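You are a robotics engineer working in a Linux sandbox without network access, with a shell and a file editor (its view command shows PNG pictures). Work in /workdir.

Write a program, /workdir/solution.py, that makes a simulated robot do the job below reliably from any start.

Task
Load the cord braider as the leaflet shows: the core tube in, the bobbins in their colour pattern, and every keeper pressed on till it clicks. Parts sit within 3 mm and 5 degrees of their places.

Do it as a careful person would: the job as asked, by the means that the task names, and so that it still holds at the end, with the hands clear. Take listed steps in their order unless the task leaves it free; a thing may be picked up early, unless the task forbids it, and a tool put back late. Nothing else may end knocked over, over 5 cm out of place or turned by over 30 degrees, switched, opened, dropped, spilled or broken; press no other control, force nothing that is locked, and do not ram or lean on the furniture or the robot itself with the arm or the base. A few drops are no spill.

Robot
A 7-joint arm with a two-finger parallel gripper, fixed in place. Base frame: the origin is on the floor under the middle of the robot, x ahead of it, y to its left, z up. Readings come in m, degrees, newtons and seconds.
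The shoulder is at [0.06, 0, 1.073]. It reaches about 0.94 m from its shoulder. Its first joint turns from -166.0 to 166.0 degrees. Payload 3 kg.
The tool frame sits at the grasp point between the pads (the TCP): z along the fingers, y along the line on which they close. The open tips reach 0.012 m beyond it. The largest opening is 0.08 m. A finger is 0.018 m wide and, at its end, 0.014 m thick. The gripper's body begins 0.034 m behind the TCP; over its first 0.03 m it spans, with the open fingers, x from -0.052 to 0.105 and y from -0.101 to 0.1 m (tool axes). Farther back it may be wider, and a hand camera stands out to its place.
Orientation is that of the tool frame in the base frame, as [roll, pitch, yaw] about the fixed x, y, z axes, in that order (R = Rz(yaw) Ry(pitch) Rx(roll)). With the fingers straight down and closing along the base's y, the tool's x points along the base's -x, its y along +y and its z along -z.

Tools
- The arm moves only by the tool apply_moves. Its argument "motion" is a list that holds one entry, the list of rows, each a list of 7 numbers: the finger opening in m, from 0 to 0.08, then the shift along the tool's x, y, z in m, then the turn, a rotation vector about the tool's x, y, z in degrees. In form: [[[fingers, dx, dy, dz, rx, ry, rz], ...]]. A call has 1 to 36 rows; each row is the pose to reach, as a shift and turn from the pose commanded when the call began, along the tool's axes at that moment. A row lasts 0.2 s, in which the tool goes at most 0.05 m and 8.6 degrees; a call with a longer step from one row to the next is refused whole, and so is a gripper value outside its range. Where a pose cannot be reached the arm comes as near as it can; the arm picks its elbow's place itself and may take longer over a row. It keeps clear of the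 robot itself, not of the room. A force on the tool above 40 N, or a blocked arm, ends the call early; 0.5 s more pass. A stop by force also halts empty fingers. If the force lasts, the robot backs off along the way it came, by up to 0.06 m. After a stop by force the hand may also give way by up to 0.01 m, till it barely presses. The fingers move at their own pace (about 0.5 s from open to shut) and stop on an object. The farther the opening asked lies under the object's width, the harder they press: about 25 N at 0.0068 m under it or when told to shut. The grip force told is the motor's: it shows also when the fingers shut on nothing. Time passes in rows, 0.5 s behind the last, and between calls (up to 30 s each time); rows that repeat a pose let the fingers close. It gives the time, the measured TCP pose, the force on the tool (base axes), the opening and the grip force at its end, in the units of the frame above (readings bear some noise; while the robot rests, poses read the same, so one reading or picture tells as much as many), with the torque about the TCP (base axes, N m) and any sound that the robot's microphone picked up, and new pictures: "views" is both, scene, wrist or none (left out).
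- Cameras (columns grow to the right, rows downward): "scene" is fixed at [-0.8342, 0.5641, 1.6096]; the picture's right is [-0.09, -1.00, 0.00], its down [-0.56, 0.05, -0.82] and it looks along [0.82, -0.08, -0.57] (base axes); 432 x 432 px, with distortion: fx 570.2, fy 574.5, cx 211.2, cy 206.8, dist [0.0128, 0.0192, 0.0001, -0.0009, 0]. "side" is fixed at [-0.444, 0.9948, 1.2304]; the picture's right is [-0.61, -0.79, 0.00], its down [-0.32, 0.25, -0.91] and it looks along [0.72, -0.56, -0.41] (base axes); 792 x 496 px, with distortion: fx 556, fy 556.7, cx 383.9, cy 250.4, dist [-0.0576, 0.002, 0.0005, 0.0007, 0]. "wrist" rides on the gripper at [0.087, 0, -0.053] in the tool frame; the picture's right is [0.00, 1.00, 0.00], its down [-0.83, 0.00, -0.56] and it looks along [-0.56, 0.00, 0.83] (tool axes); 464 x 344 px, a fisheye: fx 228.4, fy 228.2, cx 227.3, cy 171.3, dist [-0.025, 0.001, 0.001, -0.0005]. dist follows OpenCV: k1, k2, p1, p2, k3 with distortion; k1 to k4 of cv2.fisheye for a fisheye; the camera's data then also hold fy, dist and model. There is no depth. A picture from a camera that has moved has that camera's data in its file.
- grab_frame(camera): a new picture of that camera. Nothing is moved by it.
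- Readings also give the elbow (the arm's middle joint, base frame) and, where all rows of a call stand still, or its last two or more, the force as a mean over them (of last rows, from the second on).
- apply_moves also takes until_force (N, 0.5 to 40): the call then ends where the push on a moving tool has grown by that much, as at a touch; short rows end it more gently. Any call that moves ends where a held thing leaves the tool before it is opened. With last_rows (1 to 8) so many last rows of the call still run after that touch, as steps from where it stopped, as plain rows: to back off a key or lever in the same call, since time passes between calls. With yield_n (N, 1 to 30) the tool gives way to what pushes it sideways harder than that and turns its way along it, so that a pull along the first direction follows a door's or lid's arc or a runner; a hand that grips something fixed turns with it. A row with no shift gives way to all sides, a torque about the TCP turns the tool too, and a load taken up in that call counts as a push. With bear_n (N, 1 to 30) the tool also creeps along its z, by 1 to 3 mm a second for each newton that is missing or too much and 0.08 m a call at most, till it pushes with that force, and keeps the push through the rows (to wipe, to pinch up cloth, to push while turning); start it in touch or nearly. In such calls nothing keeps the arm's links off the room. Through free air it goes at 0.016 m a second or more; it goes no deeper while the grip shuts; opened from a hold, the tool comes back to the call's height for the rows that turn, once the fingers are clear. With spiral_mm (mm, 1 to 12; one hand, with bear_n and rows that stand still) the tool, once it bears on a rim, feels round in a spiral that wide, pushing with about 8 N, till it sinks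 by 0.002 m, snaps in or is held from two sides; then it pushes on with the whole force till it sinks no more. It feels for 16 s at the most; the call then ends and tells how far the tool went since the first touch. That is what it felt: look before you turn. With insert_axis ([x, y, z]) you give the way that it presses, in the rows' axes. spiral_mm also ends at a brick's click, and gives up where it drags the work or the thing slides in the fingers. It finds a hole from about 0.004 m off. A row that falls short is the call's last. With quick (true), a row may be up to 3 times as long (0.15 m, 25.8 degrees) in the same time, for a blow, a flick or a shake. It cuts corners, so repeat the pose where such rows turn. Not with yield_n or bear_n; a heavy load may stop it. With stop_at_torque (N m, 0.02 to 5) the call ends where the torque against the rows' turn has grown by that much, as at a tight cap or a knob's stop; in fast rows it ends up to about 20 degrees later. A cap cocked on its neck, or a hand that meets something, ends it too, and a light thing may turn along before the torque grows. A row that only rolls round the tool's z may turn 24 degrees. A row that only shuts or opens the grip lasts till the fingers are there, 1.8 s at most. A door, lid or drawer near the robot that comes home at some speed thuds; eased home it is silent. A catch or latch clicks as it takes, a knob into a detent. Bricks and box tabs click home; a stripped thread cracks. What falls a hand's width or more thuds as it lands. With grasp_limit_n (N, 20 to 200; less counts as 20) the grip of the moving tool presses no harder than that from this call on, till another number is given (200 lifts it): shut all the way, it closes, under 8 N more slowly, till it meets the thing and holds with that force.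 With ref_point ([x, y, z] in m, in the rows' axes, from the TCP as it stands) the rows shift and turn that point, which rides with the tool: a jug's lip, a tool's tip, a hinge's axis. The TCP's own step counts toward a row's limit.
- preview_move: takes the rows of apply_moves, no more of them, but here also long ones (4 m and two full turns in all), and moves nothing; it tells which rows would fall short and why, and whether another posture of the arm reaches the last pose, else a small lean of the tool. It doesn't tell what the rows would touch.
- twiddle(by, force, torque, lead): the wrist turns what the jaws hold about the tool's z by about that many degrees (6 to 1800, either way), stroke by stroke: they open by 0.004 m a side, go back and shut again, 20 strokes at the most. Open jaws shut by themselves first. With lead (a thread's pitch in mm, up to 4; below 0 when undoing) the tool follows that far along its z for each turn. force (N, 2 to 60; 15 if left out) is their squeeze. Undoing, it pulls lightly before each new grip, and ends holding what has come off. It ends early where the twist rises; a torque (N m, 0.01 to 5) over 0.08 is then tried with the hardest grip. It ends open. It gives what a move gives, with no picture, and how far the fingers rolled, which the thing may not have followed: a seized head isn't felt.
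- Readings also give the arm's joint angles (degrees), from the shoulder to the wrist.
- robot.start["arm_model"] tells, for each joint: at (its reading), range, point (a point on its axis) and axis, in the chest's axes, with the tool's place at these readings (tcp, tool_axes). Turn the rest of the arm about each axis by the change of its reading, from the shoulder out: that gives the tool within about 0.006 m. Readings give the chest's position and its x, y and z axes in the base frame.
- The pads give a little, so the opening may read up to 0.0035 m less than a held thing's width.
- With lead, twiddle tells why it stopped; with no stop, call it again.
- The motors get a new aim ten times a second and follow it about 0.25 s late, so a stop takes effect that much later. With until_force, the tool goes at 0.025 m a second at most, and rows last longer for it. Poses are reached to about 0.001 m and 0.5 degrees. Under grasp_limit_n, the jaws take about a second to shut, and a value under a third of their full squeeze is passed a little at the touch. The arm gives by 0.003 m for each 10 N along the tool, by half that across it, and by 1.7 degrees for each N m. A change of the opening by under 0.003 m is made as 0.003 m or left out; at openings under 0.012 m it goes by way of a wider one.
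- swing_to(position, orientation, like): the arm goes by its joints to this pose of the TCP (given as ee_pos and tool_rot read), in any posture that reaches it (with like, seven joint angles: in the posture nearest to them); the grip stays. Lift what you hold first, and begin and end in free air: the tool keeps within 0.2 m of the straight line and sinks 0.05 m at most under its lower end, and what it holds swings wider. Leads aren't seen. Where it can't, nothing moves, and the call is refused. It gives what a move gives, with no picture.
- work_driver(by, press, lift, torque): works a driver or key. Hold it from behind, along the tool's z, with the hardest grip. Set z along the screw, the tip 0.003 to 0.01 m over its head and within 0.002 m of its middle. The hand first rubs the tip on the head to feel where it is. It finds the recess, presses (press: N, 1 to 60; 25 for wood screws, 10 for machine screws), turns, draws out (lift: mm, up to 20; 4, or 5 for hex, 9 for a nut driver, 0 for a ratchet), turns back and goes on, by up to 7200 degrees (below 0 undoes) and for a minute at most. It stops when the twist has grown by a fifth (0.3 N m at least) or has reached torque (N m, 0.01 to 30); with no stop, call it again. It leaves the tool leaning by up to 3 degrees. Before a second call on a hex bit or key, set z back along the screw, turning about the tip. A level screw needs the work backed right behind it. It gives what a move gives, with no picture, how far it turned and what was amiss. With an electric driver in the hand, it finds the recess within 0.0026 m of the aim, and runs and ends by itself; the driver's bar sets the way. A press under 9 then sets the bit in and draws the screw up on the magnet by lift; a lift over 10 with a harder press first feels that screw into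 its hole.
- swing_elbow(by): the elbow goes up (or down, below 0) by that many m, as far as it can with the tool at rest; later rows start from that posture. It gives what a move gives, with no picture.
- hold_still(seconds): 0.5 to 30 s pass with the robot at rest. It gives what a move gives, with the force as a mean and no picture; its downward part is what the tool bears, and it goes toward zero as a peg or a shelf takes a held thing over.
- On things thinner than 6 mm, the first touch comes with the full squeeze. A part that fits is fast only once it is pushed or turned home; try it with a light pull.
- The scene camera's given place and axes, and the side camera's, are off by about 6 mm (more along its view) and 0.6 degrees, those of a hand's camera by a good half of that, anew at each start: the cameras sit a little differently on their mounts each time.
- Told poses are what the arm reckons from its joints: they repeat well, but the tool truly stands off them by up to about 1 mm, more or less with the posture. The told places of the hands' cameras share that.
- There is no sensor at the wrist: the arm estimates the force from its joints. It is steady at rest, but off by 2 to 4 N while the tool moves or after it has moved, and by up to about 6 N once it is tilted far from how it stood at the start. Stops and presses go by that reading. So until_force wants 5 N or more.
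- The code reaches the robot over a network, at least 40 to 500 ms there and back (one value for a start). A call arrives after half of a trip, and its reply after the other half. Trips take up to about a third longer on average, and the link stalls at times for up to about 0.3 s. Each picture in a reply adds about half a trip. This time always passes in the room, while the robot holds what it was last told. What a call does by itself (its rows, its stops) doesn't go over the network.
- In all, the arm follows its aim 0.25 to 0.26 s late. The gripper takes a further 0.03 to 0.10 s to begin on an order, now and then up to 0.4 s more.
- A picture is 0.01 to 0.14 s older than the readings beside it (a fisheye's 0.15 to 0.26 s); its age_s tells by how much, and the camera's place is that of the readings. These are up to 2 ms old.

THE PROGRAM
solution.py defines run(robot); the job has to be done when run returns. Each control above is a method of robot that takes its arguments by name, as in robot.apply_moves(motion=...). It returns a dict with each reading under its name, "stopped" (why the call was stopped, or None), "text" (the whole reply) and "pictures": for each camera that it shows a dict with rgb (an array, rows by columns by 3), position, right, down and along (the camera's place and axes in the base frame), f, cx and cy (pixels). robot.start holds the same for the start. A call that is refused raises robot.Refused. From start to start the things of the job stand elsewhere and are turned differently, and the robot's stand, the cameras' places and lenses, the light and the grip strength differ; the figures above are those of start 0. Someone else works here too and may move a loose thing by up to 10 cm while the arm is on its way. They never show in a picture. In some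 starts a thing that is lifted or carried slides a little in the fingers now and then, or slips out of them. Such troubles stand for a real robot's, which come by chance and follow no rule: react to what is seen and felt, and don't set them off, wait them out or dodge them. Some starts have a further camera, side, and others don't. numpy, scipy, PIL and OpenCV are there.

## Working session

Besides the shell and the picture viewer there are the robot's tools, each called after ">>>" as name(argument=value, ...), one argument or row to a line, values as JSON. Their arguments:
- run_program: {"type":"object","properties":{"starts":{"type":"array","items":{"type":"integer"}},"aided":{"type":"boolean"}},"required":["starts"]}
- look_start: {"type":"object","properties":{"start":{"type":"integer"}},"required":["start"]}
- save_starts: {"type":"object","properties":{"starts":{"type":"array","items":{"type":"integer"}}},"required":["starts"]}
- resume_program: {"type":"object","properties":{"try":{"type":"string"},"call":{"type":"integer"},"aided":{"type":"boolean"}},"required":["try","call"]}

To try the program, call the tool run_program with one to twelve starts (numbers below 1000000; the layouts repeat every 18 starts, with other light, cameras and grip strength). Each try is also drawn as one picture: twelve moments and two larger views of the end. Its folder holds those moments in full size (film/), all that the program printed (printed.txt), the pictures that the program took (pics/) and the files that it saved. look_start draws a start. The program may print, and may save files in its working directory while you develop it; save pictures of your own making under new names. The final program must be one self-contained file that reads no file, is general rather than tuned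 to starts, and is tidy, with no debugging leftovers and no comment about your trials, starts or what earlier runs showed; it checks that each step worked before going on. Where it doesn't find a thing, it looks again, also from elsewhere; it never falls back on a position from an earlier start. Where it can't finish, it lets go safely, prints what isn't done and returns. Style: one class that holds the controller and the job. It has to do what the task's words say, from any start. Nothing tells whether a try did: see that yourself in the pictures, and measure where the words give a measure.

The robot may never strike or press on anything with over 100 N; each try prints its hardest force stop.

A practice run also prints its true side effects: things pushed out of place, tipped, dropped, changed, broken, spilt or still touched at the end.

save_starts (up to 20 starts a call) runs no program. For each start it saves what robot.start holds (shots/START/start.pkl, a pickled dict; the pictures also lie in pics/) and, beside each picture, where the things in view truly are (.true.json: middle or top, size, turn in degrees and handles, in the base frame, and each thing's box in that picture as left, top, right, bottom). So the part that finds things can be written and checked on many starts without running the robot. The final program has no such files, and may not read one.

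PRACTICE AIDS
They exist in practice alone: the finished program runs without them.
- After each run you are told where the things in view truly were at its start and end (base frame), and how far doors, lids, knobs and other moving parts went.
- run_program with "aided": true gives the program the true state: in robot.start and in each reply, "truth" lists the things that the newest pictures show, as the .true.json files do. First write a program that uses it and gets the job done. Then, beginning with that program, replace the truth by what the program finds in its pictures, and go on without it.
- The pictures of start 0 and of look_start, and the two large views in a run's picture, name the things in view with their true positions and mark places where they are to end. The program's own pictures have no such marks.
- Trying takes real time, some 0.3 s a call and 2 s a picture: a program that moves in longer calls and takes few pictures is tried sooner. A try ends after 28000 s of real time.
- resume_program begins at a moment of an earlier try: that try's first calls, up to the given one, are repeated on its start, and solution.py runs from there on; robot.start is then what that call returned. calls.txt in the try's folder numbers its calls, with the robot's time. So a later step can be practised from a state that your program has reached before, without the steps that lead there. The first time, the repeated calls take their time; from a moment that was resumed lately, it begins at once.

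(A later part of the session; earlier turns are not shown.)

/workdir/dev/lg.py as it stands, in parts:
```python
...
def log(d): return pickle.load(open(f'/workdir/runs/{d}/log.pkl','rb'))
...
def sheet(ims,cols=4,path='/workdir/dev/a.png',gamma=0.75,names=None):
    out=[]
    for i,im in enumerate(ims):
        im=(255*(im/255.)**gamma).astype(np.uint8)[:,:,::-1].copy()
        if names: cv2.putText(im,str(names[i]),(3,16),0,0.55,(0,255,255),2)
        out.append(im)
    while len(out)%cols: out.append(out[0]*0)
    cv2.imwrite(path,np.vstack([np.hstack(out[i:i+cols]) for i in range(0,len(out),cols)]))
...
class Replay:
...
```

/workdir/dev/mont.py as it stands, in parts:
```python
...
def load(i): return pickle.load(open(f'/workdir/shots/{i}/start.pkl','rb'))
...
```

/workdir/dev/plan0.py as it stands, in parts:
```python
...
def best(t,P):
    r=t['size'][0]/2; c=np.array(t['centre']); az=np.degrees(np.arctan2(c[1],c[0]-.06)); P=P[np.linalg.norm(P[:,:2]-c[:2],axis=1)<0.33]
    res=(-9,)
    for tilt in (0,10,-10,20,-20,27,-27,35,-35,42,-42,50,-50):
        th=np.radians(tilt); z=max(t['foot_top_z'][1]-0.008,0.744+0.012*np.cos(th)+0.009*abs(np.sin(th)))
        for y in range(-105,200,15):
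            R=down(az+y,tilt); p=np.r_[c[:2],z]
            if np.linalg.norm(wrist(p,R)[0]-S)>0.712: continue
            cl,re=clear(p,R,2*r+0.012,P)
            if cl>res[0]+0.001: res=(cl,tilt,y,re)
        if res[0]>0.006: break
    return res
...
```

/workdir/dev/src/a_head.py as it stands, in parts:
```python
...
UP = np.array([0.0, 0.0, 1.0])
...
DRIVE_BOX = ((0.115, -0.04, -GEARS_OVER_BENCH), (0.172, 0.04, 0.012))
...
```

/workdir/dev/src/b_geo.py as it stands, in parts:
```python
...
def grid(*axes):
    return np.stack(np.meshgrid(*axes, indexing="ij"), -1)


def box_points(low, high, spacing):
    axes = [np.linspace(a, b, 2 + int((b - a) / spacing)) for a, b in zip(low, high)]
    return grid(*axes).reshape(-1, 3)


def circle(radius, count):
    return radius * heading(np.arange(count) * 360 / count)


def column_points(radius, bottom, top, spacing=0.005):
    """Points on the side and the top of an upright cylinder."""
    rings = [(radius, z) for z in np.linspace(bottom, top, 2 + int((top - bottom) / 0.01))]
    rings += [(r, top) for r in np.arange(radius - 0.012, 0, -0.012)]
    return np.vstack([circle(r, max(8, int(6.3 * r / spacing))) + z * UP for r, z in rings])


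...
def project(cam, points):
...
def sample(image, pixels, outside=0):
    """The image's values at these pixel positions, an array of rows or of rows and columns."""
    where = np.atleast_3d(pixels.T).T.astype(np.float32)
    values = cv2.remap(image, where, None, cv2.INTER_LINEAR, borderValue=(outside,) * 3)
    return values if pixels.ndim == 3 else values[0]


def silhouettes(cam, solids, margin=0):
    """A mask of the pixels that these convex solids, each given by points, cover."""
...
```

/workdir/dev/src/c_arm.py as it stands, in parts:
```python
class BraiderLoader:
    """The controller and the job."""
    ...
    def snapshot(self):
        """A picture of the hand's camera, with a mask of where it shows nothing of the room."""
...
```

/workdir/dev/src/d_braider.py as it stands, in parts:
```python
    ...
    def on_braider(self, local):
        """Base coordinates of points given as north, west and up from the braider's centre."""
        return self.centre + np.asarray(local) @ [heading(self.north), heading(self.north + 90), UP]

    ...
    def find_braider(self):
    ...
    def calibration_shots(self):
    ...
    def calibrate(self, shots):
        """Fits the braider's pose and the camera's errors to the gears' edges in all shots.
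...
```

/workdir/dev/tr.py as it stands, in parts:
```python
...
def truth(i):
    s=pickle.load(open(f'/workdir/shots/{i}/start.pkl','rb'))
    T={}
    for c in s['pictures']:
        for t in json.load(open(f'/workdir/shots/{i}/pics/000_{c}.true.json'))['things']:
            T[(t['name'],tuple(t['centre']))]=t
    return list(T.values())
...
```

View /workdir/dev/a.png

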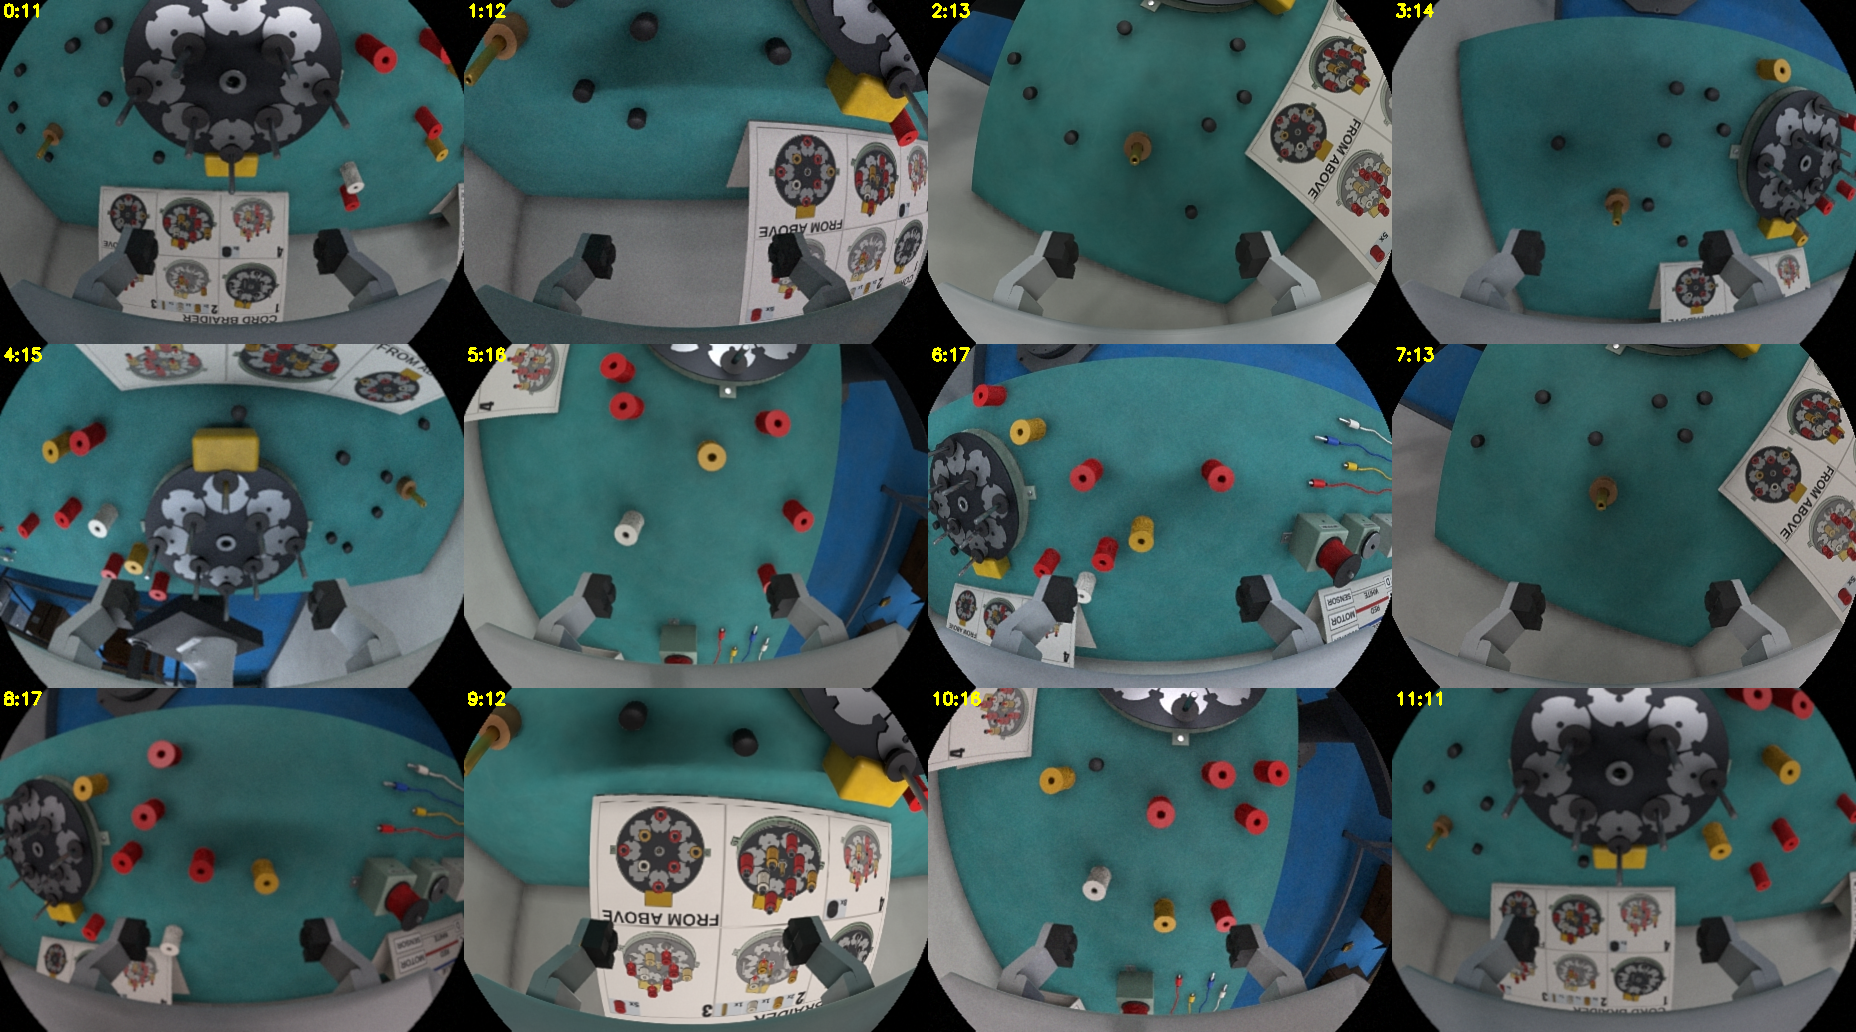

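```bash
cd /workdir; cat > dev/mkshots.py <<'E'
import sys; sys.path.insert(0,'/workdir/dev')
from lg import *; from core import *; from tr import truth
out={}
for s in range(12):
    L=log(f'011_start{s}'); r=Replay(L); j=BraiderLoader(r)
    j.find_braider(); j.calibrate(j.calibration_shots())
    shots=[]
    for i,(n,k,o) in enumerate(L):
        if n=='grab_frame':
            j.reading=L[i-1][2]; r.i=i; shots.append(j.snapshot())
    out[s]=dict(centre=j.centre,north=j.north,correction=j.correction,shots=shots,truth=truth(s),start=L[0][2])
pickle.dump(out,open('/workdir/dev/shots.pkl','wb'))
E
python3 dev/mkshots.py
cat > dev/t2.py <<'E'
import sys; sys.path.insert(0,'/workdir/dev')
from lg import *; from core import *
import matplotlib; matplotlib.use('Agg'); import matplotlib.pyplot as plt
D=pickle.load(open('/workdir/dev/shots.pkl','rb'))
P={}
for s,d in D.items():
    for c in d['shots']:
        im=cv2.GaussianBlur(np.float32(c.rgb),(0,0),0.8)
        for t in d['truth']:
            ce=np.array(t['centre']); r=t['size'][0]/2; z0,z1=t['foot_top_z']
            if np.linalg.norm(ce-c.eye)>0.4 or np.linalg.norm((ce-d['centre'])[:2])<0.22: continue
            if 'tube' in t['name']: z0=0.775
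            m=silhouettes(c,[ce*[1,1,0]+column_points(r*0.6,z0+0.003,z1-0.003)])
            if (m&c.blind).any() or m.sum()<5: continue
            v=im[m]; P.setdefault(t['name'],[]).append(v[np.random.randint(len(v),size=12)])
            q=sample(im,project(c,ce*[1,1,0]+[0,0,.74]+circle(r+0.012,12))); P.setdefault('table',[]).append(q[::3])
fig,ax=plt.subplots(1,2,figsize=(18,9))
for k,col in (('table','c'),('red bobbin','r'),('gold bobbin','orange'),('white bobbin','gray'),('brass core tube','g'),('bobbin keeper','k')):
    v=np.vstack(P[k]); S=v.sum(1)+10; a=(v[:,0]-v[:,1])/S; b=(v[:,1]-v[:,2])/S
    ax[0].plot(a,b,'.',ms=1.5,c=col); ax[1].plot(a,S/3,'.',ms=1.5,c=col)
for a in ax: a.grid()
plt.tight_layout(); plt.savefig('/workdir/dev/a.png',dpi=80)
E
python3 dev/t2.py
```

```text
Traceback (most recent call last):
  File "/workdir/dev/t2.py", line 3, in <module>
    import matplotlib; matplotlib.use('Agg'); import matplotlib.pyplot as plt
    ^^^^^^^^^^^^^^^^^
ModuleNotFoundError: No module named 'matplotlib'
```

View /workdir/dev/a.png

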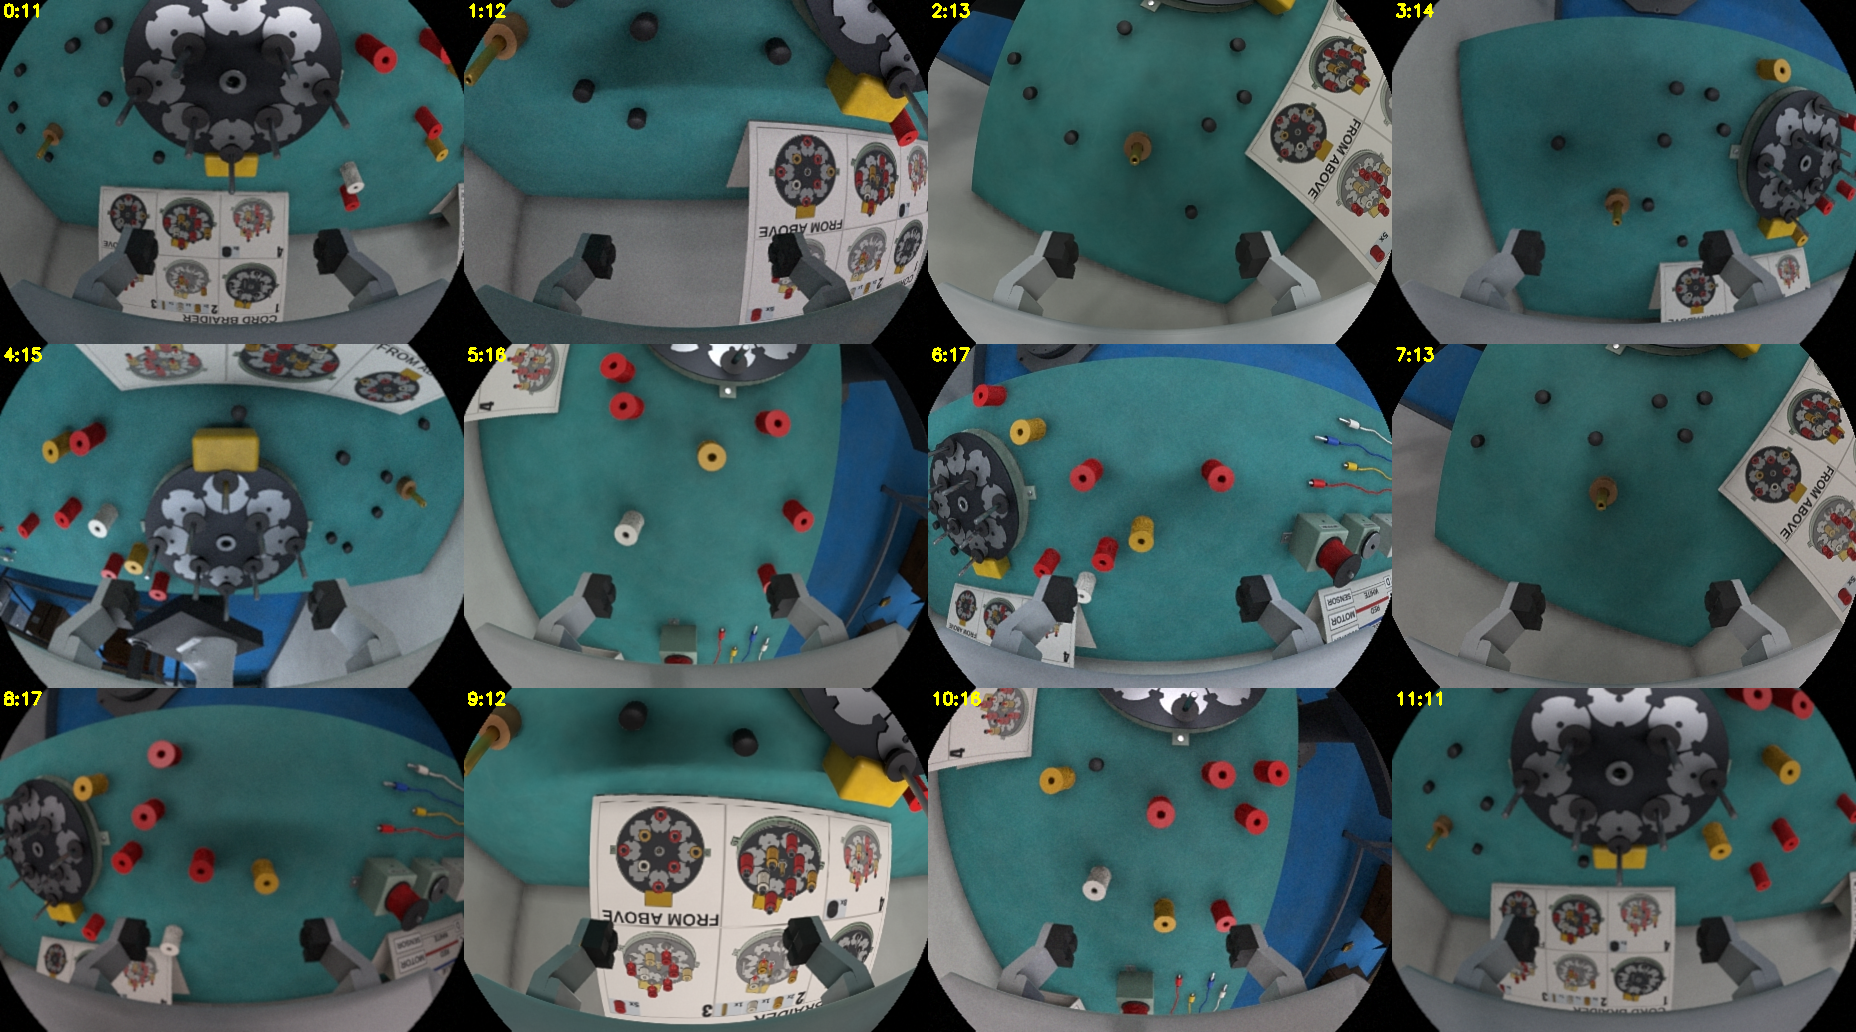

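```bash
cd /workdir; python3 - <<'E'
s=open('dev/t2.py').read()
s=s.replace("import matplotlib; matplotlib.use('Agg'); import matplotlib.pyplot as plt\n","")
s=s[:s.index('fig,ax')]+'''
im=np.full((600,1300,3),255,np.uint8)
for x in np.arange(-.4,.81,.1):
    for o in (0,650): cv2.line(im,(int(o+220+x*520),0),(int(o+220+x*520),599),(220,)*3); cv2.putText(im,f'{x:.1f}',(int(o+210+x*520),595),0,0.4,(0,0,0))
for y in np.arange(-.2,.6,.1): cv2.line(im,(0,int(430-y*700)),(640,int(430-y*700)),(220,)*3); cv2.putText(im,f'{y:.1f}',(0,int(430-y*700)),0,0.4,(0,0,0))
for y in range(0,250,50): cv2.putText(im,f'{y}',(650,int(580-y*2.3)),0,0.4,(0,0,0))
for k,col in (('table',(200,200,0)),('red bobbin',(0,0,255)),('gold bobbin',(0,160,255)),('white bobbin',(255,0,255)),('brass core tube',(0,160,0)),('bobbin keeper',(0,0,0))):
    v=np.vstack(P[k]); S=v.sum(1)+10; a=(v[:,0]-v[:,1])/S; b=(v[:,1]-v[:,2])/S
    im[np.clip(430-b*700,0,599).astype(int),np.clip(220+a*520,0,649).astype(int)]=col
    im[np.clip(580-S/3*2.3,0,599).astype(int),np.clip(870+a*520,0,1299).astype(int)]=col
cv2.imwrite('/workdir/dev/a.png',im)
'''
open('dev/t2.py','w').write(s)
E
python3 dev/t2.py
```

```text
(no output)
```

View /workdir/dev/a.png

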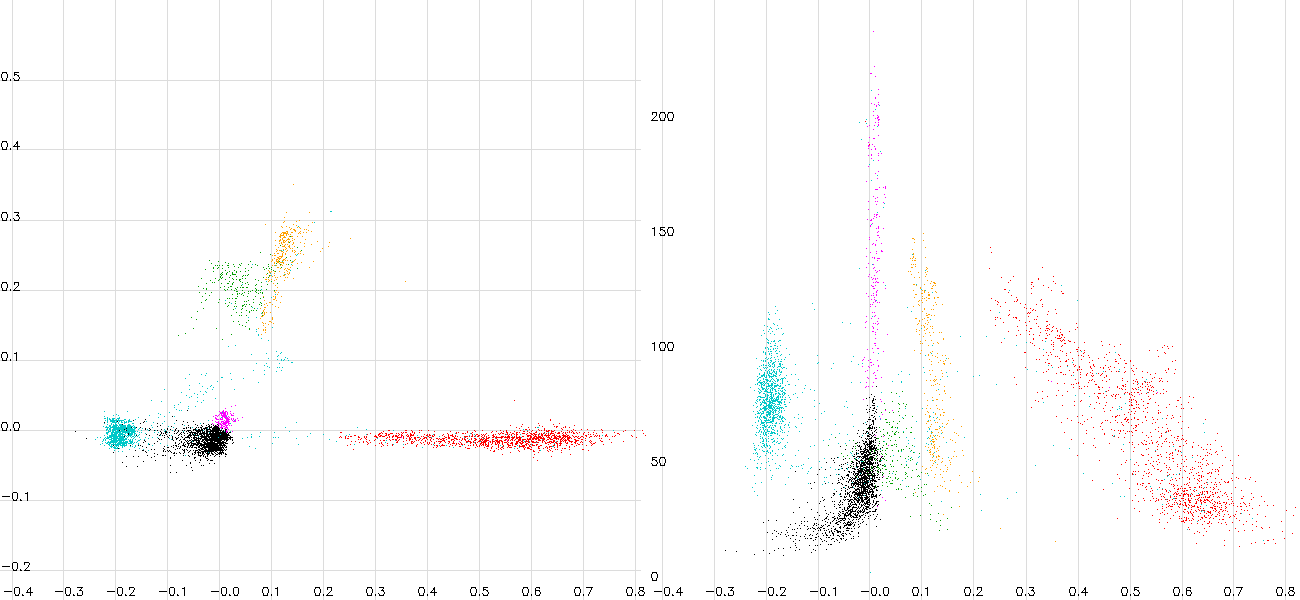

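```bash
cd /workdir; cat > dev/t3.py <<'E'
import sys; sys.path.insert(0,'/workdir/dev')
from lg import *; from core import *
D=pickle.load(open('/workdir/dev/shots.pkl','rb'))
def crop(c,p,half,pts=(),k=None):
    uv=project(c,np.array(p)); k=k or 150/half
    M=np.array([[k,0,150-k*uv[0]],[0,k,150-k*uv[1]]]); im=cv2.warpAffine(c.rgb,M,(300,300),flags=cv2.INTER_CUBIC)
    for P in pts:
        for q in project(c,P): cv2.circle(im,tuple(np.round((q-uv)*k+150).astype(int).tolist()),1,(255,0,255),-1)
    return im
ims=[]
d=D[0]; r=type('R',(),{'start':d['start']}); j=BraiderLoader(r); j.correction=d['correction']; j.centre=d['centre']; j.north=d['north']
def shot(path):
    v=pickle.load(open(path,'rb')); r.grab_frame=lambda camera: {'pictures':{'wrist':v['pic']}}
    j.reading=dict(ee_pos=v['ee'],tool_rot=v['rot'],opening=0.08); return j.snapshot()
for n in range(4):
    c=shot(f'/workdir/runs/005_start0/keeper{n}.pkl')
    T=min((t for t in d['truth'] if 'keeper' in t['name']),key=lambda t:np.linalg.norm(t['centre'][:2]-c.place[:2]))
    ims.append(crop(c,T['centre'],35))
for n in ('k0','k2'):
    c=shot(f'/workdir/runs/006_start0/{n}.pkl'); ims.append(crop(c,c.place+[0,0,-.005],50))
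for s,k in ((1,12),(9,12),(4,15),(0,15),(2,13),(0,5)):
    d=D[s]; j.centre=d['centre']; j.north=d['north']; c=d['shots'][k]
    B=box_points(*DRIVE_BOX,0.005); lo,hi=np.array(DRIVE_BOX); e=(np.isclose(B,lo)|np.isclose(B,hi)).sum(1)>=2
    ims.append(crop(c,j.on_braider([0.145,0,-0.01]),70,[j.on_braider(B[e])]))
for s,k,p in ((3,14,(0,-0.14,-0.03)),(6,17,(0,0.14,-0.03)),(5,16,(0,0.14,-0.03)),(4,15,(0.19,0,-0.03))):
    d=D[s]; j.centre=d['centre']; j.north=d['north']; c=d['shots'][k]
    ims.append(crop(c,j.on_braider(p),60,[j.on_braider(circle(0.13,120)+z*UP) for z in (-0.0045,-0.0433)]))
c=shot('/workdir/runs/006_start0/t0.pkl'); ims.append(crop(c,c.place+[0,0,-.03],80))
c=shot('/workdir/runs/006_start0/b2.pkl'); ims.append(crop(c,c.place+[0,0,-.01],80))
sheet(ims,6,gamma=0.6)
E
python3 dev/t3.py
```

```text
(no output)
```

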